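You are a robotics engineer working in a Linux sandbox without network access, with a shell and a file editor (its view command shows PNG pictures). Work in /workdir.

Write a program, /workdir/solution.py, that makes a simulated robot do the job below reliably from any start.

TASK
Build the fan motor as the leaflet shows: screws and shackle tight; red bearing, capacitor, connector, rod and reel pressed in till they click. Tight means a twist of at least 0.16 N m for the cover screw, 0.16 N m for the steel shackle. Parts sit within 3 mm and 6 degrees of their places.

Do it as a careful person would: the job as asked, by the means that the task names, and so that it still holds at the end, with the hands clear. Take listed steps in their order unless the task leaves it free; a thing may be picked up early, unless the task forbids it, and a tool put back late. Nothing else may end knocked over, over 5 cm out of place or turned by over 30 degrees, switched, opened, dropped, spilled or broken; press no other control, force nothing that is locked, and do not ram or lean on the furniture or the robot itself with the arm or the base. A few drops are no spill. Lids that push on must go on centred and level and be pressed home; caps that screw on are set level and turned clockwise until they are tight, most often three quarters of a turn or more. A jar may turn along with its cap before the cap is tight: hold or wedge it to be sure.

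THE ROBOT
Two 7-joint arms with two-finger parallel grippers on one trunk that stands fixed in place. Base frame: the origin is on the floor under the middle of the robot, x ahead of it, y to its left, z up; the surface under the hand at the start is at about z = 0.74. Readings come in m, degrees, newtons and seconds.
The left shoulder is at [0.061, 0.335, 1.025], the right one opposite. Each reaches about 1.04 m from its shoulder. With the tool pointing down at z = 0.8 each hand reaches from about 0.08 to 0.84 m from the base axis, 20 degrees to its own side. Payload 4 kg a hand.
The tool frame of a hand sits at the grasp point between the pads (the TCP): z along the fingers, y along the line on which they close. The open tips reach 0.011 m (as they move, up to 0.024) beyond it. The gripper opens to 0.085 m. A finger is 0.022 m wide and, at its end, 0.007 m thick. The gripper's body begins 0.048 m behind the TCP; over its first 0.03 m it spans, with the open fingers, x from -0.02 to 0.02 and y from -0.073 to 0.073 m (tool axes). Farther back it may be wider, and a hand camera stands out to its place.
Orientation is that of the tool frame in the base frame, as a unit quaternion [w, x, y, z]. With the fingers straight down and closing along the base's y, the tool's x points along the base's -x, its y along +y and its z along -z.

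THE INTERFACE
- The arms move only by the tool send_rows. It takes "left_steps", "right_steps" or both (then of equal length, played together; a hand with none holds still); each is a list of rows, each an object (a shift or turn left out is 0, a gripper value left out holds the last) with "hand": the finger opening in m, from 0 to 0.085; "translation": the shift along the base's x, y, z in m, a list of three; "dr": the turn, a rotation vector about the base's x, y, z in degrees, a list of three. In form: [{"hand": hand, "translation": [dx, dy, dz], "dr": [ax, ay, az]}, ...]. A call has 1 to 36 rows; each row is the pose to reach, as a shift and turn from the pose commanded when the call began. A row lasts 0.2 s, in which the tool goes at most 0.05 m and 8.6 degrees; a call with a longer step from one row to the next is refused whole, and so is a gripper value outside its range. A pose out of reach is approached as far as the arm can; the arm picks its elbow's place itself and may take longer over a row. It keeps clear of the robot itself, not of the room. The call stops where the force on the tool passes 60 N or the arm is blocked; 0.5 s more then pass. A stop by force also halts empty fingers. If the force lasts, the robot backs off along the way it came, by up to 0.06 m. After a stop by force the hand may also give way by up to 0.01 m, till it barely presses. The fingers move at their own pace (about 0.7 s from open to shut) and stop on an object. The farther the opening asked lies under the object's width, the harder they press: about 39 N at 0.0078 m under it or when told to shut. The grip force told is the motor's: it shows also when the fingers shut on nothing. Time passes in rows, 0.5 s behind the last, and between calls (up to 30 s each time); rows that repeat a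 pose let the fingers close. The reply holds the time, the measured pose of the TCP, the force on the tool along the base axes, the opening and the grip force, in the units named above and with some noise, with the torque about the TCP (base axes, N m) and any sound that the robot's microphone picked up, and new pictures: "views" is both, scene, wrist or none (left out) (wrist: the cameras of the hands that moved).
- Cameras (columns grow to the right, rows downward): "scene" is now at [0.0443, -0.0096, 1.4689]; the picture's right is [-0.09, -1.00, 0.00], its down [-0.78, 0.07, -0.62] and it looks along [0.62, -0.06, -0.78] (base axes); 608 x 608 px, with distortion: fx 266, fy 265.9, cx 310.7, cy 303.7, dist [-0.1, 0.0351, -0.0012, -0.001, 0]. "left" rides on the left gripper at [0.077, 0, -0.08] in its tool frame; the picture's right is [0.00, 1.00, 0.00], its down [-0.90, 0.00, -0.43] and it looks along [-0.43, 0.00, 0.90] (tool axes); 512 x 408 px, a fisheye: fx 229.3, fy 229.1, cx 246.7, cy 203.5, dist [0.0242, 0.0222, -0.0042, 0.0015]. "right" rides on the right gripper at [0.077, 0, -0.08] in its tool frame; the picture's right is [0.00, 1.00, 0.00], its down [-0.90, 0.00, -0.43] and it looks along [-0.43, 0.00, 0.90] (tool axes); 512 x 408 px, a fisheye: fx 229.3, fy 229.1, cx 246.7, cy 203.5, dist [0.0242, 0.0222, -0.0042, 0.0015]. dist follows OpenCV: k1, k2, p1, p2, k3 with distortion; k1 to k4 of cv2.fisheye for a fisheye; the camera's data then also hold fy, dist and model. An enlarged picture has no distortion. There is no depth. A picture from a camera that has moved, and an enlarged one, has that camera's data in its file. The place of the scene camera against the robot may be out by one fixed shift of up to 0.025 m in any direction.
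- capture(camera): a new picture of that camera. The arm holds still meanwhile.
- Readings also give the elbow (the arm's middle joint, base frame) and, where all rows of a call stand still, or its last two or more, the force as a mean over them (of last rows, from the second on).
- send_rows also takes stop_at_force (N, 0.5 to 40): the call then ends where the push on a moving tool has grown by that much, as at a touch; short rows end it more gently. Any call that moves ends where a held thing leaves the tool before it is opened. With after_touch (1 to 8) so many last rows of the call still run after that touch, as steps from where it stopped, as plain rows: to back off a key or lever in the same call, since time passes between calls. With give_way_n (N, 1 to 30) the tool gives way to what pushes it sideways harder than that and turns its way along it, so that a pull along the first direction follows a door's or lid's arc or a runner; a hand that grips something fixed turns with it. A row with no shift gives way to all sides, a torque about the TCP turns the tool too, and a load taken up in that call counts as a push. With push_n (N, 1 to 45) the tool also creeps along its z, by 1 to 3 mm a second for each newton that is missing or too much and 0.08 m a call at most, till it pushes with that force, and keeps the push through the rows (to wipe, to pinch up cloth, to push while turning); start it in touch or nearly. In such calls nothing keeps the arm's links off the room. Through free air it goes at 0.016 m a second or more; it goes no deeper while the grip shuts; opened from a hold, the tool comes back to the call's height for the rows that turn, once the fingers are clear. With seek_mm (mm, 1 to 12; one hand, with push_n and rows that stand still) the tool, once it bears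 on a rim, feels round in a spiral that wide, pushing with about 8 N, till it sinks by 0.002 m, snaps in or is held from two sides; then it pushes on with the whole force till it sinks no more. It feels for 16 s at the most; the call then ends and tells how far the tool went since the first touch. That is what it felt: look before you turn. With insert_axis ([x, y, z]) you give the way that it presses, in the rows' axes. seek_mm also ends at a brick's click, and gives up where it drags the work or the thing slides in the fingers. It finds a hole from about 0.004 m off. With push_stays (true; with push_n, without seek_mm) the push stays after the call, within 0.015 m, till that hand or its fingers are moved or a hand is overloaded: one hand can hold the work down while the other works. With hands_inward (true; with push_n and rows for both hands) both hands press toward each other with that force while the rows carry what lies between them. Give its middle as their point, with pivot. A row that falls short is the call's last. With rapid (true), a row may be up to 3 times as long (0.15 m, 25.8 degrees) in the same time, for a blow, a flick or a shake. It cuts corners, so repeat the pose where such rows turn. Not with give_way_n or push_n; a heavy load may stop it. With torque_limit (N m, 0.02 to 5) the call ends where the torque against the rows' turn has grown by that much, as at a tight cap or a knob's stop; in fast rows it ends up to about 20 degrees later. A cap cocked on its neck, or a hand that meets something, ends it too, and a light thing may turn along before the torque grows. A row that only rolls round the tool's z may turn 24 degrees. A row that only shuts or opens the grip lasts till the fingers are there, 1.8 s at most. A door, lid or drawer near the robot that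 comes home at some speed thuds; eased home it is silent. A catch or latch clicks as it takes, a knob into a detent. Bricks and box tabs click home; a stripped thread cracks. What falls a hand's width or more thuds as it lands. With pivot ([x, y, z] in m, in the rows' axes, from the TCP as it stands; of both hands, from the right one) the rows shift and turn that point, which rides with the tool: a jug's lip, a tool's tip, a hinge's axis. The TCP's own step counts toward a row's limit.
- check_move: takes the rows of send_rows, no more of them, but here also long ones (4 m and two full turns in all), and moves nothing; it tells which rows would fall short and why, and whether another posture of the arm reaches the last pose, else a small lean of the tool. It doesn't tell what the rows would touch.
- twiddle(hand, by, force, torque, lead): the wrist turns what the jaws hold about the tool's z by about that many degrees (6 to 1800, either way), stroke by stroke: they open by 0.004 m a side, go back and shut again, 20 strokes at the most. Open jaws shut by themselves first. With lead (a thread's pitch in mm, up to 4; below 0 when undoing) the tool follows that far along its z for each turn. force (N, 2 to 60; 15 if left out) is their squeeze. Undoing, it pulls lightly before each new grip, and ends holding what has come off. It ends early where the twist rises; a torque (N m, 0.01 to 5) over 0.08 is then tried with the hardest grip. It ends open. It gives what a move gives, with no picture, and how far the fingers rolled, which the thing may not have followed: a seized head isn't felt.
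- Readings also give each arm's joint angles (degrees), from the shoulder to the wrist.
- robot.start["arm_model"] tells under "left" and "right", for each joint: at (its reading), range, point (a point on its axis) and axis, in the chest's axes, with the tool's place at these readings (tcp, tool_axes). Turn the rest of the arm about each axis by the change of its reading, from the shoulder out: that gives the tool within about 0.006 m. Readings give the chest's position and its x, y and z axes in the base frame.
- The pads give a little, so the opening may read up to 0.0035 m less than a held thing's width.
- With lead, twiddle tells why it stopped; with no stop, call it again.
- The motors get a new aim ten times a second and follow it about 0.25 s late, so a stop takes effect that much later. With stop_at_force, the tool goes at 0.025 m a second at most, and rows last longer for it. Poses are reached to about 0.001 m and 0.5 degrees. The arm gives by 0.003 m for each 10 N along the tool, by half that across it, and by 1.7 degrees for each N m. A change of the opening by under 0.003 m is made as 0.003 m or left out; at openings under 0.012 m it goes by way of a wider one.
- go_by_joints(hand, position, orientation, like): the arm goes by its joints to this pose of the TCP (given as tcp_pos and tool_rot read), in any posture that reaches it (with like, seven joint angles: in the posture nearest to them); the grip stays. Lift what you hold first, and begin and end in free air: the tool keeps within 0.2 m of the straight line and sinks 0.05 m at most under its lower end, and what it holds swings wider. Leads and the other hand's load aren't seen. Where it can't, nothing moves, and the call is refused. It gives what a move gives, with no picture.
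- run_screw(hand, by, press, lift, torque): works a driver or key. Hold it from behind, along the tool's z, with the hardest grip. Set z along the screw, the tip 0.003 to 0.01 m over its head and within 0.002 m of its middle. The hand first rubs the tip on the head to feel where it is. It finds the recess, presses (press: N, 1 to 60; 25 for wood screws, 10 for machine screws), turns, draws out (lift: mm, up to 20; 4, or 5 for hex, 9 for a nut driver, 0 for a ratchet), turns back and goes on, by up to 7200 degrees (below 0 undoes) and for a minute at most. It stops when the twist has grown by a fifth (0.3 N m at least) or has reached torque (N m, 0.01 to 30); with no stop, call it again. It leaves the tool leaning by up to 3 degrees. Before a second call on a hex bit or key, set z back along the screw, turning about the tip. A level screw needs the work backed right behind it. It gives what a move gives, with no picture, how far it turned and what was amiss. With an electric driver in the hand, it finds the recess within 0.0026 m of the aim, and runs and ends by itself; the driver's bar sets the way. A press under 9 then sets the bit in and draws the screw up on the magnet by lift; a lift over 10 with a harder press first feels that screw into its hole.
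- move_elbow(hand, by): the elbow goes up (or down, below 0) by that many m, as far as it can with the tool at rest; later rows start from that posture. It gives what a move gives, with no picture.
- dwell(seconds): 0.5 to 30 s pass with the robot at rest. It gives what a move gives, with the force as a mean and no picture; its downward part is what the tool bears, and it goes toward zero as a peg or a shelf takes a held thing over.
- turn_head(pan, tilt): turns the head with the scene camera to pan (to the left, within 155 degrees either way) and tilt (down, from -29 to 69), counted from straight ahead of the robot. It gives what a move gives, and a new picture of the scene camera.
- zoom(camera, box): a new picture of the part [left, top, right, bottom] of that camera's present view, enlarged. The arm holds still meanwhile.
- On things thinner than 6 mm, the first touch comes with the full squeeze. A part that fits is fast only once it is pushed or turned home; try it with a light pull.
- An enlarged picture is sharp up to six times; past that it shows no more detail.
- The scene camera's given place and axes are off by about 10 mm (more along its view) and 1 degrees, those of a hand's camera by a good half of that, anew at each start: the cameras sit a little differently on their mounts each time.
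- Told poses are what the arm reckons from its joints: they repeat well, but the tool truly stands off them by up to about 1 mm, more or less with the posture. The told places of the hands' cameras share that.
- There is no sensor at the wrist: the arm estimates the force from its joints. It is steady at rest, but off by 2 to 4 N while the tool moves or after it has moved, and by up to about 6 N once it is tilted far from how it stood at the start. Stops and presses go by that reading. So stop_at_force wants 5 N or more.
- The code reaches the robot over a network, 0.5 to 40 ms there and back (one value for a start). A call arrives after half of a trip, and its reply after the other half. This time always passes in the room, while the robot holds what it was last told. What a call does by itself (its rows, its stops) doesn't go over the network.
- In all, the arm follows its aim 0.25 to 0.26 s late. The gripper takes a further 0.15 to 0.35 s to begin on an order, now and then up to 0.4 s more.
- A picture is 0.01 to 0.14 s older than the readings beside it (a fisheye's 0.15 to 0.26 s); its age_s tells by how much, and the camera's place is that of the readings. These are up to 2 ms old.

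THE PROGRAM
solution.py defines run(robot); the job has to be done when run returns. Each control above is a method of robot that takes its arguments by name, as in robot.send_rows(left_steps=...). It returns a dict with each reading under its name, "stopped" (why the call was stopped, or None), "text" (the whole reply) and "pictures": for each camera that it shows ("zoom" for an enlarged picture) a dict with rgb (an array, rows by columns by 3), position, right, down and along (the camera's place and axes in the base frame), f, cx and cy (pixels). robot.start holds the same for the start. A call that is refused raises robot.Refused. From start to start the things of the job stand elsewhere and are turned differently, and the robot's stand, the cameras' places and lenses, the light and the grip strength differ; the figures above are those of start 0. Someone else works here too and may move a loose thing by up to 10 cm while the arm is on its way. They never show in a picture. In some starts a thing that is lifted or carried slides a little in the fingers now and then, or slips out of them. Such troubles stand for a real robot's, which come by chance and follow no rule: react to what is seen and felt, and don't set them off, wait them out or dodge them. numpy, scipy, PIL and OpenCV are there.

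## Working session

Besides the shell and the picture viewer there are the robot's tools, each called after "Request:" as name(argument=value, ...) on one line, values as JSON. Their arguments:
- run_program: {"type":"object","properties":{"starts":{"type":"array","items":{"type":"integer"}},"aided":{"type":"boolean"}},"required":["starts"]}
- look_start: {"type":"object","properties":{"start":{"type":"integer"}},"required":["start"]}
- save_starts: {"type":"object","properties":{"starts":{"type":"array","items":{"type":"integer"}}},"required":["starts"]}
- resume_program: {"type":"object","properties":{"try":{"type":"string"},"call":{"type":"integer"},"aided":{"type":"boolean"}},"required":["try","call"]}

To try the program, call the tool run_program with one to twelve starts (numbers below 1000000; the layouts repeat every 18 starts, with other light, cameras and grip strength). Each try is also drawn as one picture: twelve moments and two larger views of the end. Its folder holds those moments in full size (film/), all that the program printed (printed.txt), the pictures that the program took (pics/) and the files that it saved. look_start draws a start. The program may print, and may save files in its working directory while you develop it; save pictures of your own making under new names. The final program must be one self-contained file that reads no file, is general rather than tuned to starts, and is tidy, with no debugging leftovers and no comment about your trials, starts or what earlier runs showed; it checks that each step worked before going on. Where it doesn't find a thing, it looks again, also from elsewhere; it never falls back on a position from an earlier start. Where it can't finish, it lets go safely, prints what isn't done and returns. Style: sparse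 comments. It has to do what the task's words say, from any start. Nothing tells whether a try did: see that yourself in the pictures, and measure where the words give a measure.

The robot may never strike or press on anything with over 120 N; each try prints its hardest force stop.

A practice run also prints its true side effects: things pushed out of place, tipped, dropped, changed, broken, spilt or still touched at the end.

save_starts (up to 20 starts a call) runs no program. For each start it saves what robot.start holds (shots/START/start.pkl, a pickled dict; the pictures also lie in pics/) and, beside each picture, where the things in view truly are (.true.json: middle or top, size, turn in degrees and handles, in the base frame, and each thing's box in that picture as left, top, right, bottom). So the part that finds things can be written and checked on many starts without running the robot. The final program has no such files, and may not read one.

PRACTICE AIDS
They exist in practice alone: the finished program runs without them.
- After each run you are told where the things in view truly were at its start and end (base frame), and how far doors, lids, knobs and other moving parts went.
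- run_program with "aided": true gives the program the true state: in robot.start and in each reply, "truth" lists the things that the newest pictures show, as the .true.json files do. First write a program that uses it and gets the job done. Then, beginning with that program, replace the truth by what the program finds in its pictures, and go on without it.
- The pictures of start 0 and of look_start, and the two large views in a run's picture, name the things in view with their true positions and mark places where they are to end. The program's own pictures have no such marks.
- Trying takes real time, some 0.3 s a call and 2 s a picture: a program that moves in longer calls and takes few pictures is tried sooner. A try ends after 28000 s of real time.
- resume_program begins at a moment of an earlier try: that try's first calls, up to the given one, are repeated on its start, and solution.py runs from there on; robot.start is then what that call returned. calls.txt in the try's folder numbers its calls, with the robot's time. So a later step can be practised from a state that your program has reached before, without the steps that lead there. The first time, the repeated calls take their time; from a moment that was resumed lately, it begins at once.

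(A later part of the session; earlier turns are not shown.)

```bash
cd /workdir; cat src/a_geom.py src/b_parts.py src/d_arm.py
```

```text
"""Builds the fan motor. Lengths are in millimetres and angles in degrees, except in calls to the robot."""
import contextlib
import copy
import functools
import itertools
from collections import Counter, namedtuple

import cv2
import numpy as np
from scipy.spatial import Delaunay
from scipy.spatial.transform import Rotation

X, Y, Z = np.eye(3)


def unit(v):
    v = np.asarray(v, float)
    return v / np.maximum(np.linalg.norm(v, axis=-1, keepdims=True), 1e-9)


def norm(v):
    return float(np.linalg.norm(v))


def turn(axis, degrees):
    return Rotation.from_rotvec(unit(axis) * degrees, degrees=True).as_matrix()


def rotvec(matrix):
    return Rotation.from_matrix(matrix).as_rotvec(degrees=True)


def angle(a, b):
    return float(np.degrees(np.arccos(np.clip(unit(a) @ unit(b), -1, 1))))


def swing(a, b):
    """The shortest turn that takes direction a to direction b."""
    axis = np.cross(a, b)
    return turn(axis if norm(axis) > 1e-9 else np.cross(a, [0.6, 0.8, 0.1]), angle(a, b))


def flat(v):
    return np.array([v[0], v[1], 0.0])


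def bearing_of(v):
    return float(np.degrees(np.arctan2(v[1], v[0])))


def wrap(degrees, period=360):
    return (degrees + period / 2) % period - period / 2


class Pose:
    def __init__(self, p=(0, 0, 0), R=np.eye(3)):
        self.p, self.R = np.array(p, float), np.array(R, float)

    def __matmul__(self, other):
        return Pose(self.R @ other.p + self.p, self.R @ other.R)

    def __call__(self, points):
        return np.asarray(points, float) @ self.R.T + self.p

    def __add__(self, shift):
        return Pose(self.p + shift, self.R)

    def __sub__(self, shift):
        return Pose(self.p - shift, self.R)

    def inv(self):
        return Pose(-self.R.T @ self.p, self.R.T)

    def turned(self, R, about):
        return Pose(about + R @ (self.p - about), R @ self.R)

    def at_height(self, z):
        return Pose((*self.p[:2], z), self.R)

    @property
    def tilt(self):
        return angle(self.R[:, 2], Z)

    @property
    def yaw(self):
        return bearing_of((swing(self.R[:, 2], Z) @ self.R)[:, 0])


# ---------------------------------------------------------------- solids

# Edges are rows of start, end and the normals of both faces; smooth edges show only as outlines.
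Solid = namedtuple("Solid", "triangles edges sharp")


def lathe(profile, sides=24, smooth=()):
    """A solid of revolution about z; the (radius, z) profile runs from below round the outside to the top."""
    profile = np.array(profile, float)
    closed = profile[0, 0] > 0 and profile[-1, 0] > 0 and len(profile) > 2
    a = np.arange(sides + 1) * 2 * np.pi / sides
    spokes = np.c_[np.cos(a), np.sin(a), 0 * a]
    between = unit(spokes[1:] + spokes[:-1])
    rings = [r * spokes / np.cos(np.pi / sides) ** (2 / 3) + z * Z for r, z in profile]
    count = len(profile)
    triangles, edges, sharp, normals = [], [], [], {}
    for i in range(count if closed else count - 1):
        j = (i + 1) % count
        dr, dz = unit(profile[j] - profile[i])
        normals[i] = n = dz * between - dr * Z
        low, high = rings[i], rings[j]
        if profile[i, 0] > 0:
            triangles.append(np.stack([low[:-1], low[1:], high[1:]], 1))
        if profile[j, 0] > 0:
            triangles.append(np.stack([low[:-1], high[1:], high[:-1]], 1))
        if dz:
            edges.append(np.stack([low[:-1], high[:-1], n, np.roll(n, 1, 0)], 1))
            sharp += [False] * sides
    for i in range(count):
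        if profile[i, 0] > 0:
            after, before = normals.get(i), normals.get((i - 1) % count)
            after, before = (before if after is None else after), (after if before is None else before)
            edges.append(np.stack([rings[i][:-1], rings[i][1:], after, before], 1))
            sharp += [i not in smooth] * sides
    return Solid(np.concatenate(triangles), np.concatenate(edges), np.array(sharp))


def prism(polygon, z0, z1):
    """A counter-clockwise polygon drawn out along z."""
    polygon = np.array(polygon, float)
    low, high = (np.c_[polygon, np.full(len(polygon), z)] for z in (z0, z1))
    low2, high2 = np.roll(low, -1, 0), np.roll(high, -1, 0)
    n = unit(np.cross(low2 - low, Z))
    up = np.tile(Z, (len(n), 1))
    cap = [t for t in Delaunay(polygon).simplices
           if cv2.pointPolygonTest(polygon.astype(np.float32), tuple(polygon[t].mean(0)), False) > 0]
    cap = np.array(cap)
    triangles = np.concatenate([np.stack([low, low2, high2], 1), np.stack([low, high2, high], 1),
                                high[cap], low[cap[:, ::-1]]])
    edges = np.concatenate([np.stack([low, low2, n, -up], 1), np.stack([high, high2, n, up], 1),
                            np.stack([low, high, n, np.roll(n, 1, 0)], 1)])
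    return Solid(triangles, edges, np.einsum("ij,ij->i", edges[:, 2], edges[:, 3]) < 0.8)


def box(x0, x1, y0, y1, z0, z1):
    return prism([(x0, y0), (x1, y0), (x1, y1), (x0, y1)], z0, z1)


def spot(x, y, z, radius, sides=12):
    return moved(lathe([(radius, 0.05), (0, 0.05)], sides), Pose((x, y, z)))


def moved(solid, pose):
    edges = np.concatenate([pose(solid.edges[:, :2]), solid.edges[:, 2:] @ pose.R.T], 1)
    return Solid(pose(solid.triangles), edges, solid.sharp)


def squeezed(solid, factors):
    edges = np.concatenate([solid.edges[:, :2] * factors, unit(solid.edges[:, 2:] / factors)], 1)
    return Solid(solid.triangles * factors, edges, solid.sharp)


def split(triangles, times):
    for _ in range(times):
        middles = (triangles + np.roll(triangles, -1, 1)) / 2
        corners = np.stack([triangles, middles, np.roll(middles, 1, 1)], 2).reshape(-1, 3, 3)
        triangles = np.concatenate([corners, middles])
    return triangles


def hidden(points, eye, triangles):
    """Which points lie behind one of the triangles, seen from the eye."""
    t = (triangles - eye).astype(np.float32)
    n = normals_of(t)
    facing = np.einsum("ij,ij->i", n, t[:, 0]) < -1e-6
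    t, n = t[facing], unit(n[facing]).astype(np.float32)
    rays = (points - eye).astype(np.float32)
    behind = rays @ n.T < np.einsum("ij,ij->i", n, t[:, 0]) - 0.12
    for k in range(3):
        behind &= rays @ np.cross(t[:, k], t[:, k - 1]).T >= 0
    return behind.any(1)


def paint(triangles, size):
    """For each pixel, the number of the last flat triangle that covers it, or -1."""
    numbers = np.full((size[1], size[0]), -1, np.int32)
    for i, corners in enumerate(np.clip(np.round(triangles * 16), -1e5, 1e5).astype(np.int32)):
        cv2.fillConvexPoly(numbers, corners, i, cv2.LINE_8, 4)
    return numbers


def normals_of(triangles):
    return np.cross(triangles[:, 1] - triangles[:, 0], triangles[:, 2] - triangles[:, 0])


class Shape:
    def __init__(self, spacing, *solids):
        self.solids = solids
        self.triangles = np.concatenate([s.triangles for s in solids])
        edges, sharp = np.concatenate([s.edges for s in solids]), np.concatenate([s.sharp for s in solids])
        along = edges[:, 1] - edges[:, 0]
        length = np.linalg.norm(along, axis=1)
        count = np.maximum(1, np.round(length / spacing)).astype(int)
        self.source = which = np.repeat(np.arange(len(edges)), count)
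        share = np.concatenate([(np.arange(c) + 0.5) / c for c in count])
        self.points = edges[which, 0] + share[:, None] * along[which]
        self.tangents, self.normals, self.sharp = unit(along)[which], edges[which, 2:], sharp[which]
        self.lengths = (length / count)[which]
        self.corners = np.unique(self.triangles.reshape(-1, 3).round(2), axis=0)
        self.low, self.high = self.corners.min(0), self.corners.max(0)
        areas = np.linalg.norm(normals_of(self.triangles), axis=1)
        self.area, self.middle = areas.sum() / 2, Z * np.average(self.triangles[..., 2].mean(1), weights=areas)
        self.skin = np.vstack([self.corners[::len(self.corners) // 200 + 1], self.points[::len(self.points) // 200 + 1]])
        self.radius = np.linalg.norm(self.corners - self.middle, axis=1).max()

    def outline(self, eye):
        """The indices of the edge points that show from the eye, given in the shape's frame."""
        front = np.einsum("ikj,ij->ik", self.normals, eye - self.points) > 0
        shown = np.flatnonzero(np.where(self.sharp, front.any(1), front[:, 0] != front[:, 1]))
        return shown[~hidden(self.points[shown], eye, self.triangles)]
# ---------------------------------------------------------------- the parts, with z up and the origin at the foot

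EAR_ANGLES = (180, 60, -60)
EAR_RADIUS = 85.0
EARS = [Pose(EAR_RADIUS * turn(Z, a) @ X - 3 * Z) for a in EAR_ANGLES]  # loose screws on the upper cover
UPRIGHT = Pose(R=[[0, 0, 1], [1, 0, 0], [0, 1, 0]])


def ears(z0, z1, hole):
    side = [(77.5, -11.7), (91, -9.45), (92.6, -8.7), (93.6, -7.4), (93.9, -6)]
    ear = prism(side + [(x, -y) for x, y in side[::-1]], z0, z1)
    return [moved(s, Pose(R=turn(Z, a))) for a in EAR_ANGLES for s in (ear, spot(EAR_RADIUS, 0, z1, hole, 24))]


def circle_of(count, radius, phase=0.0):
    return [radius * turn(Z, phase + 360 * i / count)[:2, 0] for i in range(count)]


def race(outer, seal, bore, height):
    return Shape(1.2, lathe([(outer - 0.8, 0), (outer, 1), (outer, height - 1), (outer - 0.8, height),
                             (seal[0], height), (seal[1], height), (bore + 0.8, height), (bore, height - 1),
                             (bore, 0.5)], 32))


def pocket(y, half_x, half_y, z0, z1):
    return [box(-half_x - 1.5, half_x + 1.5, y + s * half_y - 0.75 + 0.75 * s, y + s * half_y + 0.75 + 0.75 * s, z0, z1)
            for s in (-1, 1)] + [box(s * (half_x + 0.75) - 0.75, s * (half_x + 0.75) + 0.75, y - half_y, y + half_y, z0, z1)
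                                 for s in (-1, 1)]


def fork(x0, x1):
    prong = [(3.4, 36), (14.9, 36), (12, 49.7), (5.8, 49.7), (3.4, 45.3)]
    return [moved(s, UPRIGHT) for s in (prism(prong, x0, x1), prism([(-y, z) for y, z in prong[::-1]], x0, x1),
                                        box(-14.9, 14.9, 18.9, 36, x0, x1))]


POCKETS = {"capacitor": -26.0, "connector": 24.0}
DOTS = {"capacitor": (-10, 10), "connector": (-9, 0, 9)}
SHAPES = {
    "base": Shape(3, lathe([(0, 0), (52, 0), (79.2, 18.3), (79.2, 29), (75.7, 29), (74.5, 27.7), (74.5, 21.4),
                            (64.1, 21.5), (50.5, 4), (22, 3), (22.1, 8.8), (17.1, 8.8), (16.3, 3), (0, 3)], 48),
                  *ears(19, 29, 2.8)),
    "red bearing": race(16, (13, 9.2), 6.2, 10),
    "ring": Shape(3, lathe([(74, 0), (74, 11.5), (74, 14), (61.3, 14), (61.3, 11.5), (61.3, 0)], 48)),
    "stator": Shape(2, lathe([(0, 0), (6, 0), (6, 15), (59.6, 15), (59.6, 29.2), (9.5, 29.2), (9.5, 34.4),
                              (7.4, 34.4), (7.4, 92.8), (6, 94.3), (0, 94.3)], 32)),
    "spacer": Shape(1.2, lathe([(11.4, 0), (11.4, 8), (8.5, 8), (7.75, 7), (7.75, 1), (8.5, 0)], 32)),
    "blue bearing": race(17.5, (14.5, 10.8), 7.75, 11),
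    "cover": Shape(3, lathe([(79.2, 0), (79.2, 10.4), (68, 10.4), (53.2, 24.2), (24.1, 24.2), (24.1, 35),
                             (12.15, 35), (12.15, 32), (19, 32), (19, 21), (52, 21), (74.5, 7), (74.5, 0)], 48),
                   *ears(0, 4, 3.25), *[spot(x, y, 24.2, 3.3) for x, y in circle_of(12, 39.6)]),
    "screw": Shape(0.6, lathe([(0, 0), (1.9, 0), (2.4, 0.6), (2.4, 12), (4.5, 12), (4.5, 15), (3.5, 16.1), (0, 16.1)], 16, smooth=(2,))),
    "bracket": Shape(2, lathe([(11.6, 0), (11.6, 6), (42.2, 6), (42.2, 9.3), (11.6, 9.3), (11.6, 18.6), (8.6, 18.6),
                               (7.8, 17.8), (7.8, 0)], 32),
                     *pocket(POCKETS["capacitor"], 18.3, 8.8, 9.3, 13.3),
                     *pocket(POCKETS["connector"], 14.3, 6.8, 9.3, 13.3)),
    "capacitor": Shape(1.5, box(-18, 18, -8.5, 8.5, 0, 26), *[spot(x, 0, 26, 1.8) for x in DOTS["capacitor"]]),
    "connector": Shape(1.2, box(-14, 14, -6.5, 6.5, 0, 18), *[spot(x, 0, 18, 2.2) for x in DOTS["connector"]]),
    "rod": Shape(2, lathe([(0, 0), (13.4, 0), (13.4, 43), (10.25, 43), (10.25, 123.5), (5.8, 123.5), (5.8, 138.5),
                           (0, 138.5)])),
    "canopy": Shape(2.5, lathe([(51, 0), (48.2, 35.4), (17.9, 57.8), (17.9, 78), (11.5, 78), (10.9, 77), (10.9, 56),
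                                (46, 34), (49, 0)], 40)),
    "shackle": Shape(1.5, lathe([(0, 0), (13.9, 0), (13.9, 16)]), box(-14.5, 14.5, -14.9, 14.9, 16, 18.9),
                     *fork(11.5, 14.5), *fork(-14.5, -11.5)),
    "reel": Shape(1.2, lathe([(0, 0), (2.9, 0), (2.9, 7.5), (15, 7.5), (16.7, 9), (16.7, 13), (14, 18), (16.7, 23),
                              (16.7, 27), (15, 28.5), (2.9, 28.5), (2.9, 36), (0, 36)], 32, smooth=(4, 5, 7, 8))),
    "driver": Shape(2, lathe([(0, 0), (0.8, 0), (2.85, 4), (2.95, 15), (2.95, 102.7)], 16, smooth=(1, 2)),
                    squeezed(lathe([(0, 102.7), (9.9, 102.7), (12.9, 105.2), (13.9, 110.7), (12.8, 126.1), (16.2, 145),
                                    (16.9, 166), (17, 188), (16.3, 197), (9.5, 202.5), (0, 204)],
                                   smooth=(1, 2, 3, 5, 6, 8, 9)), (0.91, 1, 1))),
}
SCREWS = ("screw 1", "screw 2", "screw 3")
SHAPES.update(dict.fromkeys(SCREWS, SHAPES["screw"]))

# The board's origin is the middle of its top; the leaflet's is the middle of its foot.
STRIP_HOLES = np.array([(-75, -210 + y, 0.0) for y in (35, 0, -35)])
SHAPES["board"] = Shape(6, box(-160, 160, -390, 390, -12, 0), box(-84, -66, -257.5, -162.5, 0, 8),
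                        box(-87, -63, -289, -284.5, 0, 4.5), box(-87, -63, -315.5, -311, 0, 4.5),
                        moved(lathe([(35, 0), (35, 8.4), (20, 8.4), (20, 0)]), Pose((-85, 150, 0))),
                        moved(lathe([(50, 0), (50, 17), (30, 17), (30, 0)]), Pose((85, 180, 0))))
SHAPES["leaflet"] = Shape(6, moved(box(0, 2, -210, 210, 0, 297), Pose(Z, turn(Y, 27))))
BASE_ON_BOARD = Pose((-35, 0, 0))


def finger_tip(width):
    """How far the tips reach beyond the TCP."""
    return np.sqrt(57.15 ** 2 - (width / 2 - 6.2) ** 2) - 33.3


def hand_boxes(width, play=0):
    """The hand as boxes in the tool's frame, from the pads back; play is how much farther each finger opens."""
    gap, wide, tip = width / 2, width / 2 + play, finger_tip(width)
    finger = [(-11, 11, gap, wide + 6.5, tip - 37.5, tip), (-7.5, 7.5, gap + 6.5, wide + 13.5, tip - 40, tip - 6),
              (-17.5, 17.5, gap + 1, wide + 34, tip - 56, tip - 39), (-19.5, 19.5, gap + 10, 63 + wide / 3, -95, tip - 54)]
    fingers = [(b[0], b[1], *sorted((s * b[2], s * b[3])), b[4], b[5]) for b in finger for s in (1, -1)]
    return np.array(fingers + [(-15, 15, -30, 30, -100, -48), (-38, 38, -38, 38, -180, -98),
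                               (-56, -29, -21, 21, -123, -83), (30, 101, -17, 17, -126, -81),
                               (30, 84, -46, 46, -174, -130), (-46, 46, -46, 46, -340, -180)], float)


def hand_triangles(width):
    return np.concatenate([box(*b).triangles for b in hand_boxes(width)[:9] + [-0.6, 0.6] * 3])


@functools.lru_cache(None)
def hand_points(width, play, thorough=True):
    """Points on the fingers, and more widely spaced ones on the rest of the hand."""
    clouds = []
    for limits, spacing in zip(hand_boxes(width, play).reshape(-1, 3, 2), [3] * 4 + [5] * 2 + [12] * 8):
        counts = np.ceil(np.ptp(limits, axis=1) / spacing).astype(int) + 1 if thorough else np.full(3, 2)
        index = np.indices(counts).reshape(3, -1).T
        index = index[((index == 0) | (index == counts - 1)).any(1)]
        clouds.append((limits[:, 0] + index / (counts - 1) * np.ptp(limits, axis=1)).astype(np.float32))
    return np.vstack(clouds[:6]), np.vstack(clouds[6:])
# ---------------------------------------------------------------- arms

class Trouble(Exception):
    """A step did not work."""


DOWN = np.diag([-1.0, 1.0, -1.0])
UPPER_ARM, FOREARM, WRIST_TO_TCP = 421.0, 314.0, 309.5
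GIVE = 0.3  # millimetres a newton
Posture = namedtuple("Posture", "elbow wrist distance bend roll")


def tool_turn(yaw, pointing=-Z):
    return swing(-Z, pointing) @ turn(Z, yaw) @ DOWN


def tool_yaw(R):
    return bearing_of((swing(R[:, 2], -Z) @ R @ DOWN)[:, 0])


def between(start, goal, by, count):
    """Poses from start to goal, turning by that much about the vertical."""
    yaw = tool_yaw(start.R)
    return [Pose(start.p + share * (goal.p - start.p),
                 tool_turn(yaw + share * by, start.R[:, 2] + share * (goal.R[:, 2] - start.R[:, 2])))
            for share in np.linspace(0, 1, count + 1)]


def lens_matrix(lens):
    return np.array([[lens["f"], 0, lens["cx"]], [0, lens.get("fy", lens["f"]), lens["cy"]], [0, 0, 1]])


def window(lens, local, radius):
    """The box of a camera's picture that holds a ball, given in the camera's frame."""
    middle, half = local[:2] / local[2], radius / local[2] * np.hypot(1, local[:2] / local[2])
    rim = np.c_[middle + half * np.array([(-1, 0), (0, -1), (1, 0), (0, 1)]), np.ones(4)]
    project = cv2.fisheye.projectPoints if lens.get("model") == "fisheye" else cv2.projectPoints
    pixels = project(rim[None], np.zeros(3), np.zeros(3), lens_matrix(lens), np.array(lens.get("dist", np.zeros(4)), float))[0]
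    size = np.array(lens["rgb"].shape[1::-1])
    corners = np.clip(pixels.reshape(4, 2)[[0, 1, 2, 3], [0, 1, 0, 1]], 0, np.tile(size, 2))
    if local[2] < 10 or min(corners[2:] - corners[:2]) < 12:
        raise Trouble("the place is out of the camera's view")
    return [int(round(c)) for c in corners]


class Arm:
    def __init__(self, robot, side, readings):
        self.robot, self.side, self.readings = robot, side, readings
        self.sign = 1 if side == "left" else -1
        self.lens = robot.start["pictures"][side]
        self.lens_pose = self.pose.inv() @ View(self.lens).told
        self.mount, self.tint = Pose(), 0
        self.aim = self.pose
        self.clicks = 0
        self.load = None
        model = robot.start["arm_model"][side]
        self.shoulder = (np.array(model["point"][1]) + robot.start["chest position"]) * 1000
        self.roll_sign = -np.sign(np.dot(model["axis"][6], model["tool_axes"][2]))
        self.room = 450
        self.park = Pose((330, 450 * self.sign, 1080), tool_turn(180 + 30 * self.sign))

    def read(self, name):
        return np.array(self.readings[f"{self.side}_{name}"], float)

    @property
    def pose(self):
        return Pose(self.read("tcp_pos") * 1000, Rotation.from_quat(np.roll(self.read("tool_rot"), -1)).as_matrix())

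    @property
    def width(self):
        return float(self.read("gripper_width")) * 1000

    @property
    def roll(self):
        """The last joint's angle, counted like the tool's yaw."""
        return self.roll_sign * self.read("joint angles")[6]

    @property
    def parked(self):
        return norm(self.aim.p - self.park.p) < 20

    @property
    def camera(self):
        """The camera's pose in the tool's frame."""
        return self.lens_pose @ self.mount

    def call(self, name, **arguments):
        try:
            reply = getattr(self.robot, name)(**arguments)
        except self.robot.Refused as refusal:
            raise Trouble(f"{name} was refused: {refusal}")
        self.readings.update(reply)
        log_call(self, name, arguments, reply)  #dev
        heard = [line for line in reply["text"].splitlines() if line.startswith("heard")]
        self.clicks += any("snap" in line or "click" in line for line in heard)
        return reply

    def posture(self, R, p):
        """The arm with its elbow up, for poses of the tool."""
        wrist = p - WRIST_TO_TCP * R[..., 2]
        distance = np.linalg.norm(wrist - self.shoulder, axis=-1, keepdims=True)
        along = (wrist - self.shoulder) / distance
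        out = (UPPER_ARM ** 2 - FOREARM ** 2 + distance ** 2) / (2 * distance)
        up = np.sqrt(np.maximum(UPPER_ARM ** 2 - out ** 2, 0)) * unit(Z - along * along[..., 2:])
        elbow = self.shoulder + out * along + up
        x, y, z = np.moveaxis(np.einsum("...i,...ij->...j", unit(wrist - elbow), R), -1, 0)
        return Posture(elbow, wrist, distance[..., 0], np.degrees(np.arccos(np.clip(z, -1, 1))), np.degrees(np.arctan2(y, x)))

    def strain(self, R, p):
        """How awkward tool poses are for this arm; infinite if out of reach."""
        _, wrist, distance, bend, roll = self.posture(R, p)
        reached = (distance > 262) & (distance < 720) & (bend > 15) & (bend < 110) & (abs(roll) < 155)
        reached &= self.sign * wrist[..., 1] < self.room
        return np.where(reached, (roll / 125) ** 4 + ((distance - 490) / 210) ** 6 + (bend / 105) ** 8, np.inf)

    def raise_elbow(self):
        """The elbow drifts sideways as the hand turns; on top it is clear of the room."""
        if norm(self.read("elbow") * 1000 - self.posture(self.pose.R, self.pose.p).elbow) > 55:
            self.call("move_elbow", hand=self.side, by=0.3)

    def route(self, goals, step=45, swivel=7.5, start=None):
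        """Poses through the goals, turning the way round that the wrist allows."""
        poses, at = [], start or self.aim
        roll = self.posture(at.R, at.p).roll
        if start is None:
            roll = self.roll + wrap(roll - self.roll)
        for goal in goals:
            by = wrap(tool_yaw(goal.R) - tool_yaw(at.R))
            roll += wrap(np.diff([self.posture(q.R, q.p).roll for q in between(at, goal, by, 8)])).sum()
            if abs(roll) > 180 and abs(by) > 25 or abs(roll) > 215:
                by, roll = by + wrap(roll) - roll, wrap(roll)
            samples = between(at, goal, by, 12)
            turning = 12 * max(norm(rotvec(b.R @ a.R.T)) for a, b in zip(samples, samples[1:]))
            poses += between(at, goal, by, int(np.ceil(max(norm(goal.p - at.p) / step, turning / swivel, 1))))[1:]
            at = goal
        return poses

    def rows(self, poses, width=None):
        hand = {} if width is None else {"hand": float(np.clip(width, 0, 85)) / 1000}
        return {self.side + "_steps": [{"translation": ((q.p - self.aim.p) / 1000).tolist(),
                                        "dr": rotvec(q.R @ self.aim.R.T).tolist(), **hand} for q in poses]}

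    def reaches(self, goals):
        try:
            return "every row is in reach" in self.call("check_move", **self.rows(self.route(goals, 400, 50)))["text"]
        except Trouble:
            return False

    def send(self, poses, width=None, **options):
        reply = self.call("send_rows", **self.rows(poses, width), **options)
        astray = norm(self.pose.p - poses[-1].p) > 15 or norm(rotvec(self.pose.R @ poses[-1].R.T)) > 6
        self.aim = self.pose if reply["stopped"] or astray else poses[-1]
        if "push_n" in options:
            self.aim = self.pose - GIVE * max(self.read("wrist_force")[2], 0) * Z
        return reply

    def move(self, *goals, width=None, step=45):
        far = norm(goals[-1].p - self.aim.p) > 10
        for corners in (goals, goals[-1:]):
            poses = self.route(corners, step) + [goals[-1]]
            drift = np.cumsum([angle(a.R[:, 2], b.R[:, 2]) / 27 + norm(rotvec(b.R @ a.R.T)) / 150 + 1 / 32
                               for a, b in zip([self.aim] + poses, poses)])
            for _, stage in itertools.groupby(zip(drift.astype(int), poses), key=lambda pair: pair[0]):
                stopped = self.send([pose for _, pose in stage], width)["stopped"]
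                if stopped:
                    raise Trouble(f"the {self.side} arm stopped: {stopped}")
                if drift[-1] > 0.6:
                    self.raise_elbow()
            if not far or norm(self.pose.p - goals[-1].p) < 3:
                return
            log("    off", self.pose.p - goals[-1].p)  #dev
            self.aim = self.pose
        if norm(self.pose.p - goals[-1].p) > 8:
            raise Trouble(f"the {self.side} arm fell short")

    def feel(self, goal, force=7):
        """Moves slowly toward a pose till the hand touches something; returns the way that is left."""
        self.send((self.route([goal], 5) + [goal])[:36], stop_at_force=force)
        return norm(goal.p - self.pose.p)

    def settle(self, goal, lift=1.0):
        """Reaches a pose closely: a fading sway frees the joints from sticking."""
        for _ in range(3):
            fading = [goal.turned(turn(Z, 0.4 * a), goal.p) + np.multiply((1, 1, lift), a)
                      for a in (1.6, -1.3, 1, -0.75, 0.5, -0.25, 0, 0)]
            self.send(self.route([goal], 20)[:-1] + fading)
            self.aim = self.pose
            if norm(self.pose.p - goal.p) < 0.35:
                break

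    def grip(self, width):
        self.send([self.aim], width)

    def twist(self):
        """The torque about the vertical, as a mean of some readings."""
        return np.mean([self.call("dwell", seconds=0.5)[self.side + "_torque"][2] for _ in range(3)])

    def seeing(self, eye, R):
        """The tool's pose that puts the camera at a point."""
        return Pose(eye - R @ self.camera.p, R)

    def view(self, point, radius):
        local = (self.pose @ self.camera).inv()(point)
        reply = self.call("zoom", camera=self.side, box=window(self.lens, local, radius))
        return View(reply["pictures"]["zoom"], self.mount, self.pose(hand_triangles(self.width)), self.tint)
```

```bash
cd /workdir; cat src/i_hands.py; sed -n 1,200p src/j_job.py
```

```text
# ---------------------------------------------------------------- picking up and putting down

# Poses in the tool's frame: the one believed, and the one that the picture gave when it was last taken.
Load = namedtuple("Load", "name width pose pictured")


def fit_held(view, name, expected, tool, width, search):
    """The pose of a thing between the pads, where it may have turned a little and sunk."""
    shape, pads = SHAPES[name], tool((finger_tip(width) - 4) * Z)
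    apt = np.array([4 if name == "ring" else 1.2, 2.5 if name in ("stator", "rod") else 5, 4, 0.7, 0.4, 3])
    firm, pivot = 0.25 / (apt * np.repeat([np.radians(shape.radius), 1], 3)) ** 2, expected.inv()(pads)

    def merit(pose, slack):
        change = np.r_[rotvec(pose.R @ expected.R.T) @ tool.R, (pose(pivot) - pads) @ tool.R]
        return support([view], shape, pose, slack) - 0.02 * np.log1p((change / apt) ** 2).sum()

    starts = [expected]
    if search:
        turns = [np.eye(3)] + [turn(tool.R[:, k], a * apt[k]) for k in range(3) for a in spread(0.6, 1.2, 2, 3)[1:]]
        slid = [expected.turned(R, pads) - down * Z for R in turns for down in (0, 2, 4.5, 7, 10)]
        starts += sorted(slid, key=lambda pose: -merit(pose, 1))[:4]
    fits = [refine([view], shape, pose, 1.5 if search else 0.6, firm, tool.R, 7, expected, pivot) for pose in starts]
    return max(fits, key=lambda pose: merit(pose, 0.3))


def widest_play(ground, name, tool, width, most):
    """How far each finger can open beyond a thing, with some room to spare."""
    for play in np.arange(most, 3, -1.5):
        if clearance(ground, tool.R, tool.p, width, play, slack=2)[0] > floor_margin(name) - 1:
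            return play
    return 3


class Hands(Workshop):
    def recheck(self, arm, name, pose):
        """The pose of a thing right under the hand, if it is still there."""
        shape, point = SHAPES[name], pose(SHAPES[name].middle)
        piece = self.finder.piece(arm.view(point, min(shape.radius + 14, 115)), name, point, 12)
        slid = [found for _, found in sweep(piece, shape, [pose], 5, np.clip(shape.radius / 25, 0.4, 1))]
        fits = [refine([piece], shape, start, 1.8, (1e3, 1e3, 0.01, 0, 0, 1e3)) for start in [pose] + slid]
        score, found = max(((likeness(piece, name, fit), fit) for fit in fits), key=lambda f: f[0])
        log("  recheck", name, score, found.p - pose.p)  #dev
        keep("recheck", piece, [(name, found)], before=pose)  #dev
        if score < 0.8 * LIKELY:
            raise Trouble(f"the {name} is no longer where it was")
        self.places[name] = found
        return found

    def pick(self, plan):
        arm, name, ground = plan.arm, plan.name, self.bench.relief(plan.name)
        tool = plan.start @ plan.grasp
        room = clearance(ground, tool.R, tool.p, plan.width, 3)[0]
        self.travel(arm, way_in(tool, 45), plan.width + 2 * widest_play(ground, name, tool, plan.width, 9))
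        pose = self.recheck(arm, name, plan.start)
        tool = pose @ plan.grasp
        arm.move(way_in(tool, 40))
        if all(arm.feel(way_in(tool, 3), force) > 2.5 for force in (7, 10)):
            raise Trouble(f"the fingers met something on the way to the {name}")
        arm.settle(way_in(tool, 2.5), lift=0.4)
        if room < 1.2:
            arm.feel(tool - 4 * Z, 6)
            higher = arm.pose.p[2] - tool.p[2] + room
            log("  touch", higher, room, arm.read("wrist_force"))  #dev
            arm.move(arm.aim + 1.0 * Z)
            pose = self.recheck(arm, name, pose)
            arm.settle(pose @ plan.grasp + (np.clip(higher, -2.5, 2.5) + 0.5 - room) * Z, lift=0)
        else:
            arm.move(tool)
        self.close_on(arm, name, plan.width, pose)

    def lift(self, arm):
        arm.move(way_in(arm.aim, 30), step=15)

    def close_on(self, arm, name, width, pose):
        """Grips a thing and measures how it sits between the pads."""
        shape = SHAPES[name]
        arm.grip(0)
        log("  grip", name, arm.width, width, arm.pose.p, arm.pose.R[:, 2], *told(self, name, pose))  #dev
        if not width - 3.6 < arm.width < width + 1.8:
            raise Trouble(f"the fingers did not close on the {name}")
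        del self.places[name]
        view = self.sight(arm, name, pose(shape.middle), min(shape.radius + 10, 100))
        pose = refine([view], shape, pose, 2, (0.3, 0.3, 0.01, 0, 0, 100))
        pictured = fit_held(view, name, pose, arm.pose, width, False)
        arm.load = Load(name, width, arm.pose.inv() @ pose, arm.pose.inv() @ pictured)
        log("  held", arm.load.pose(shape.middle), arm.load.pictured(shape.middle), pose.tilt, support([view], shape, pictured))  #dev
        keep("held", view, [(name, pose)])  #dev

    def holds(self, arm):
        return arm.load is not None and arm.width > arm.load.width - 4.5

    def gauge(self, arm):
        """Notes how far the load has slid in the fingers."""
        load, tool = arm.load, arm.pose
        if not self.holds(arm):
            raise Trouble(f"the {load.name} has left the fingers")
        shape, expected = SHAPES[load.name], tool @ load.pictured
        view = arm.view(expected(shape.middle), min(shape.radius + 16, 100))
        found = fit_held(view, load.name, expected, tool, load.width, True)
        shift = np.linalg.norm(view.project(found(shape.skin)) - view.project(expected(shape.skin)), axis=1)
        shift = shift.mean() / view.scale(found.p)
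        log("  gauge", shift, tool.inv()(found(shape.middle)) - load.pictured(shape.middle), rotvec(tool.R.T @ found.R @ load.pictured.R.T), support([view], shape, found), arm.width)  #dev
        keep("gauge", view, [(load.name, found)], before=expected)  #dev
        if shift > (0.5 if load.name in SCREWS else 0.15):
            pictured = tool.inv() @ found
            arm.load = load._replace(pose=pictured @ load.pictured.inv() @ load.pose, pictured=pictured)
        log("  in hand", *told(self, load.name, arm.pose @ arm.load.pose))  #dev

    def release(self, arm, lands=None):
        load, ground = arm.load, self.bench.relief()
        arm.grip(load.width + 2 * widest_play(ground, load.name, arm.pose + 2 * Z, load.width, 6))
        self.places[load.name], arm.load = lands or arm.pose @ load.pose, None
        arm.move(way_in(arm.aim, 45), step=20)

    def put_down(self, arm, target):
        self.travel(arm, target @ arm.load.pose.inv() + 25 * Z)
        self.gauge(arm)
        tool = target @ arm.load.pose.inv()
        arm.move(tool + 12 * Z)
        arm.feel(tool - 3 * Z, 6)
        arm.move(arm.aim + 0.6 * Z)
        log("  put", (arm.pose @ arm.load.pose).p - target.p)  #dev
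        self.release(arm, target)

    def recover(self, arm):
        """Empties a hand without dropping anything and lifts it clear."""
        arm.aim = arm.pose
        if arm.load and not self.holds(arm):
            shape, last = SHAPES[arm.load.name], arm.pose @ arm.load.pose
            self.places[arm.load.name] = self.bench.relief().rest(shape, last.R, last(shape.middle))
            arm.load = None
        if arm.load:
            shape, ground = SHAPES[arm.load.name], self.bench.relief()
            self.lift(arm)
            held = arm.pose @ arm.load.pose
            for place in free_places(ground, self.bench.board, min(shape.radius, 80), 4):
                target = held + flat(place - held(shape.middle))
                target -= ground.gap(target(shape.skin)) * Z
                tool = target @ arm.load.pose.inv()
                if clearance(ground, tool.R, tool.p, arm.load.width, 3)[0] > -8 and arm.reaches([tool]):
                    return self.put_down(arm, target)
            arm.feel(arm.aim - 170 * Z)
            self.release(arm)
        elif not arm.parked:
            if arm.read("grasp_force") > 5 and arm.width > 2:
                arm.grip(arm.width + 10)
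            arm.move(arm.aim - 60 * arm.aim.R[:, 2] if arm.aim.R[2, 2] > -0.45 else way_in(arm.aim, 30), step=20)
# ---------------------------------------------------------------- the job

# Seats are poses on the host. Entries are heights over the seat at which a part meets a narrow fit; it may be let
# go as high as drop, and a part that clicks in stands as high as proud before that.
Step = namedtuple("Step", "name host seats entries drop proud", defaults=(0, 0))
SCREW_TRAVEL, SHACKLE_TRAVEL = 5, 5
LOWER_STEPS = [
    Step("red bearing", "base", [Pose(4 * Z)], (5,), drop=3.2, proud=3),
    Step("ring", "base", [Pose(22 * Z)], (7,), drop=5),
    Step("stator", "base", [Pose(5.5 * Z)], (16, 8.5)),
    Step("spacer", "stator", [Pose(34.4 * Z)], (60,)),
    Step("blue bearing", "stator", [Pose(42.4 * Z)], (52,)),
    Step("cover", "base", [Pose(29 * Z)], (10, 1)),
    *(Step(name, "cover", EARS, (7,), drop=0.5) for name in SCREWS),
]
UPPER_STEPS = [
    Step("bracket", "stator", [Pose(53.5 * Z)], (41,)),
    *(Step(name, "bracket", [Pose((0, POCKETS[name], 9.3))], (4,), proud=2) for name in ("connector", "capacitor")),
    Step("rod", "stator", [Pose(73 * Z)], (21.5,), proud=5),
    Step("canopy", "rod", [Pose(-14.5 * Z)], (97,), drop=26),
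    Step("shackle", "rod", [Pose(125.5 * Z)], (13,), proud=SHACKLE_TRAVEL),
    Step("reel", "shackle", [Pose((-18, 0, 39.5), ON_SIDE)], (28,), proud=3),
]
STEPS = {step.name: step for step in LOWER_STEPS + UPPER_STEPS}
TIGHT = 0.26


def misfit(name, pose, seat):
    """How far a part is from a seat, in shares of what may pass."""
    middle = SHAPES[name].middle
    tilt = min(angle(pose.R[:, 2], way * seat.R[:, 2]) for way in ((1, -1) if name == "reel" else (1,)))
    count = len(SYMMETRIES[name])
    spin = abs(wrap(pose.yaw - seat.yaw, 360 / count)) if count < 24 and name != "shackle" else 0
    limits = {"cover": (2.5, 1.5, 0.8), "ring": (2.5, 1.8, 5), **dict.fromkeys(SCREWS, (2.2, 10, 5))}.get(name, (2.8, 5, 5))
    return max(np.divide((norm(pose(middle) - seat(middle)), tilt, spin), limits))


class Job(Hands):
    def __init__(self, robot):
        super().__init__(robot)
        self.home, self.presses = set(), Counter()
        self.untight, self.driver_rest = list(SCREWS), None

    def seats(self, step):
        seats = [self.places[step.host] @ seat for seat in step.seats]
        return [seat for seat in seats if step.name not in SCREWS
                or all(norm(seat.p - self.places[name].p) > 20 for name in SCREWS if name in self.mounted)]

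    def attempt(self, what, action, tries):
        """Repeats an action till it reports that it is done, emptying the hands after each mishap."""
        for _ in range(tries):
            checkpoint(self, what)  #dev
            try:
                if action():
                    return
            except Trouble as trouble:
                print(f"{what}: {trouble}")
                log("TROUBLE", what, trouble)  #dev
                self.clear_hands()
        raise Trouble(f"{what} did not succeed")

    def clear_hands(self):
        for arm in sorted(self.arms, key=lambda arm: arm.load is not None):
            for _ in range(2):
                with contextlib.suppress(Trouble):
                    self.recover(arm)
                    if self.other(arm).load:
                        self.park(arm)
                    break

    def mount(self, step):
        """Takes a part one move nearer to its seat; True once it is seen to sit there."""
        name = step.name
        self.locate(name, self.seats(step))
        arm = self.arm_for(self.places[name](SHAPES[name].middle))
        if name == "cover" and norm(self.places[name].p - self.seats(step)[0].p) < 10:
            self.measure_motor(arm)
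        home = name in self.home or not step.proud
        pose = self.places[name] - (0 if home else step.proud / 2) * Z
        seat = min(self.seats(step), key=lambda seat: misfit(name, pose, seat))
        log("misfit", name, misfit(name, pose, seat), pose.p - seat.p, pose.tilt, pose.yaw - seat.yaw, home)  #dev
        in_place = misfit(name, pose, seat) <= 1
        if in_place and home:
            self.places[name] = Pose(seat.p, turn(Z, pose.yaw)) if name in ("cover", "bracket", "shackle") else seat
            self.mounted.append(name)
            return True
        self.home.discard(name)
        clicks = self.clicks()
        if not in_place or name == "shackle":
            plan = Planner(self.arms, self.bench, name, self.seats(step), step.drop, arm).plan(self.make_ready, step.entries[0])
            log("plan", name, plan.arm.side, plan.final, plan.width, plan.grasp.p, (plan.start @ plan.grasp).R[:, 2], (plan.target @ plan.grasp).R[:, 2], plan.target.p)  #dev
            arm = plan.arm
            self.pick(plan)
            if not in_place:
                self.lift(arm)
                if not plan.final:
                    self.put_down(arm, plan.target)
                    return False
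                clicks = self.clicks()
                seat = self.insert(arm, step, self.places[step.host].inv() @ plan.target)
            if name == "shackle":
                self.screw_on_shackle(arm)
                self.home.add(name)
                return False
            self.release(arm, seat)
        if step.proud and self.clicks() == clicks:
            self.press(arm, name, seat)
            self.presses[name] += 1
        if self.clicks() > clicks or self.presses[name] > 2:
            self.home.add(name)
        return False

    def clicks(self):
        return sum(arm.clicks for arm in self.arms)

    def insert(self, arm, step, on_host):
        """Lowers the load into a seat on its host, and returns that seat."""
        shape = SHAPES[step.name]
        large = shape.radius > 55 and step.name != "rod"
        for _ in range(3):
            seat, ground = self.places[step.host] @ on_host, self.bench.relief()
            tool = seat @ arm.load.pose.inv()
            aside = -0.9 * shape.high[1] * large * flat(tool.R[:, 0])
            over = 18 + max(step.entries[0], *(-ground.widened(6).gap(seat(shape.skin) + shift) for shift in (aside, 0)))
            self.travel(arm, tool + aside + over * Z)
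            self.measure_motor(arm)
            if step.host != "base" or not large:
                middle = (self.places[step.host] @ on_host)(shape.middle)
                if step.name in SCREWS:
                    self.measure(arm, "cover", middle - 3 * Z, 14)
                else:
                    self.measure(arm, step.host, np.r_[middle[:2], self.bench.relief().widened(6).at(middle)], 32)
            self.gauge(arm)
            seat = self.places[step.host] @ on_host
            if self.lower(arm, step, seat @ arm.load.pose.inv(), over):
                return seat
            arm.move(arm.aim.at_height(tool.p[2] + over), step=15)
        raise Trouble(f"the {step.name} does not go into its place")

    def lower(self, arm, step, tool, over):
        hand_down = -clearance(self.bench.relief(), tool.R, tool.p, arm.load.width, 0.5)[0]
        if hand_down > step.drop + 1.5:
            raise Trouble(f"the fingers are in the way of the {step.name}")
        end, enough = max(hand_down - 0.5, -3), max(hand_down * (step.drop > 1), step.proud, 0) + 1.8
        arm.move(tool + over * Z, tool + (step.entries[0] + 6) * Z, step=15)
        for entry, below in zip(step.entries, step.entries[1:] + (None,)):
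            arm.settle(tool + (entry + 3) * Z)
            log("  settled", arm.pose.p - tool.p, rotvec(arm.pose.R @ tool.R.T), *told(self, step.name, arm.pose @ arm.load.pose, step.host))  #dev
            height, limit = (end, enough) if below is None else (below + 3, below + 4.5)
            for force, seek in ((7, 0), (11, 0), (0, 3), (11, 0), (0, 2), (11, 0)):
                if force:
                    arm.feel(arm.aim.at_height(tool.p[2] + height), force)
                else:
                    reply = arm.send([arm.aim] * 4, push_n=12, seek_mm=seek, insert_axis=[0, 0, -1])
                    log("  seek", reply["text"].split("\n")[0], reply["stopped"])  #dev
                log("  lowered", force, arm.pose.p - tool.p, height, limit, arm.read("wrist_force"))  #dev
                if not self.holds(arm):
                    raise Trouble(f"the {step.name} has left the fingers")
                if arm.pose.p[2] - tool.p[2] < limit:
                    break
            else:
                return False
        if step.proud and hand_down < -1 and step.name != "shackle":
            arm.send([arm.aim] * 10, push_n=24)
            log("  pushed", arm.pose.p - tool.p, arm.read("wrist_force"), arm.clicks)  #dev
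            arm.move(arm.aim + 2 * Z)
        return True

    def press(self, arm, name, seat):
        """Presses a part home with the shut fingers."""
        top = np.r_[seat(SHAPES[name].middle)[:2], seat(SHAPES[name].corners)[:, 2].max()]
        ground, clicks = self.bench.relief(name), self.clicks()
        tools = [Pose(top + finger_tip(0) * Z, tool_turn(tool_yaw(arm.aim.R) + a)) for a in spread(*range(15, 181, 15))]
        tool = next((q for q in tools if clearance(ground, q.R, q.p, 0, 0, slack=2)[0] > 2 and arm.reaches([q])), None)
        if tool is None:
            raise Trouble(f"the fingers cannot press the {name}")
        self.travel(arm, tool + 14 * Z, 0)
        arm.settle(tool + 9 * Z)
        arm.feel(tool - 3 * Z)
        log("  on top", arm.pose.p - tool.p)  #dev
        for force in (25, 42):
            arm.send([arm.aim] * 10, push_n=force)
            log("  pressed", arm.pose.p - tool.p, arm.read("wrist_force"), self.clicks() - clicks)  #dev
            if self.clicks() > clicks:
                break
        arm.move(tool + 45 * Z, step=20)
        arm.grip(50)

    # ------------------------------------------------------------ the shackle

    def hold_rod(self, arm):
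        """Takes the rod from the side, below the other hand, so that it cannot turn."""
        rod = self.places["rod"]
        turns = [tool_turn(-arm.sign * a, turn(Z, -arm.sign * a) @ unit((1, 0, -dip))) for a in range(30, 121, 15) for dip in (0.2, 0.35)]
        tools = sorted((Pose(rod(93 * Z) - 10 * R[:, 2], R) for R in turns), key=lambda q: arm.strain(q.R, q.p) - q.R[2, 2])
        for tool in tools:
            back = tool.R[:, 2]
            if arm.reaches([Pose(tool.p - 170 * back, arm.park.R).at_height(1060), tool - 170 * back, tool]):
                break
        else:
```

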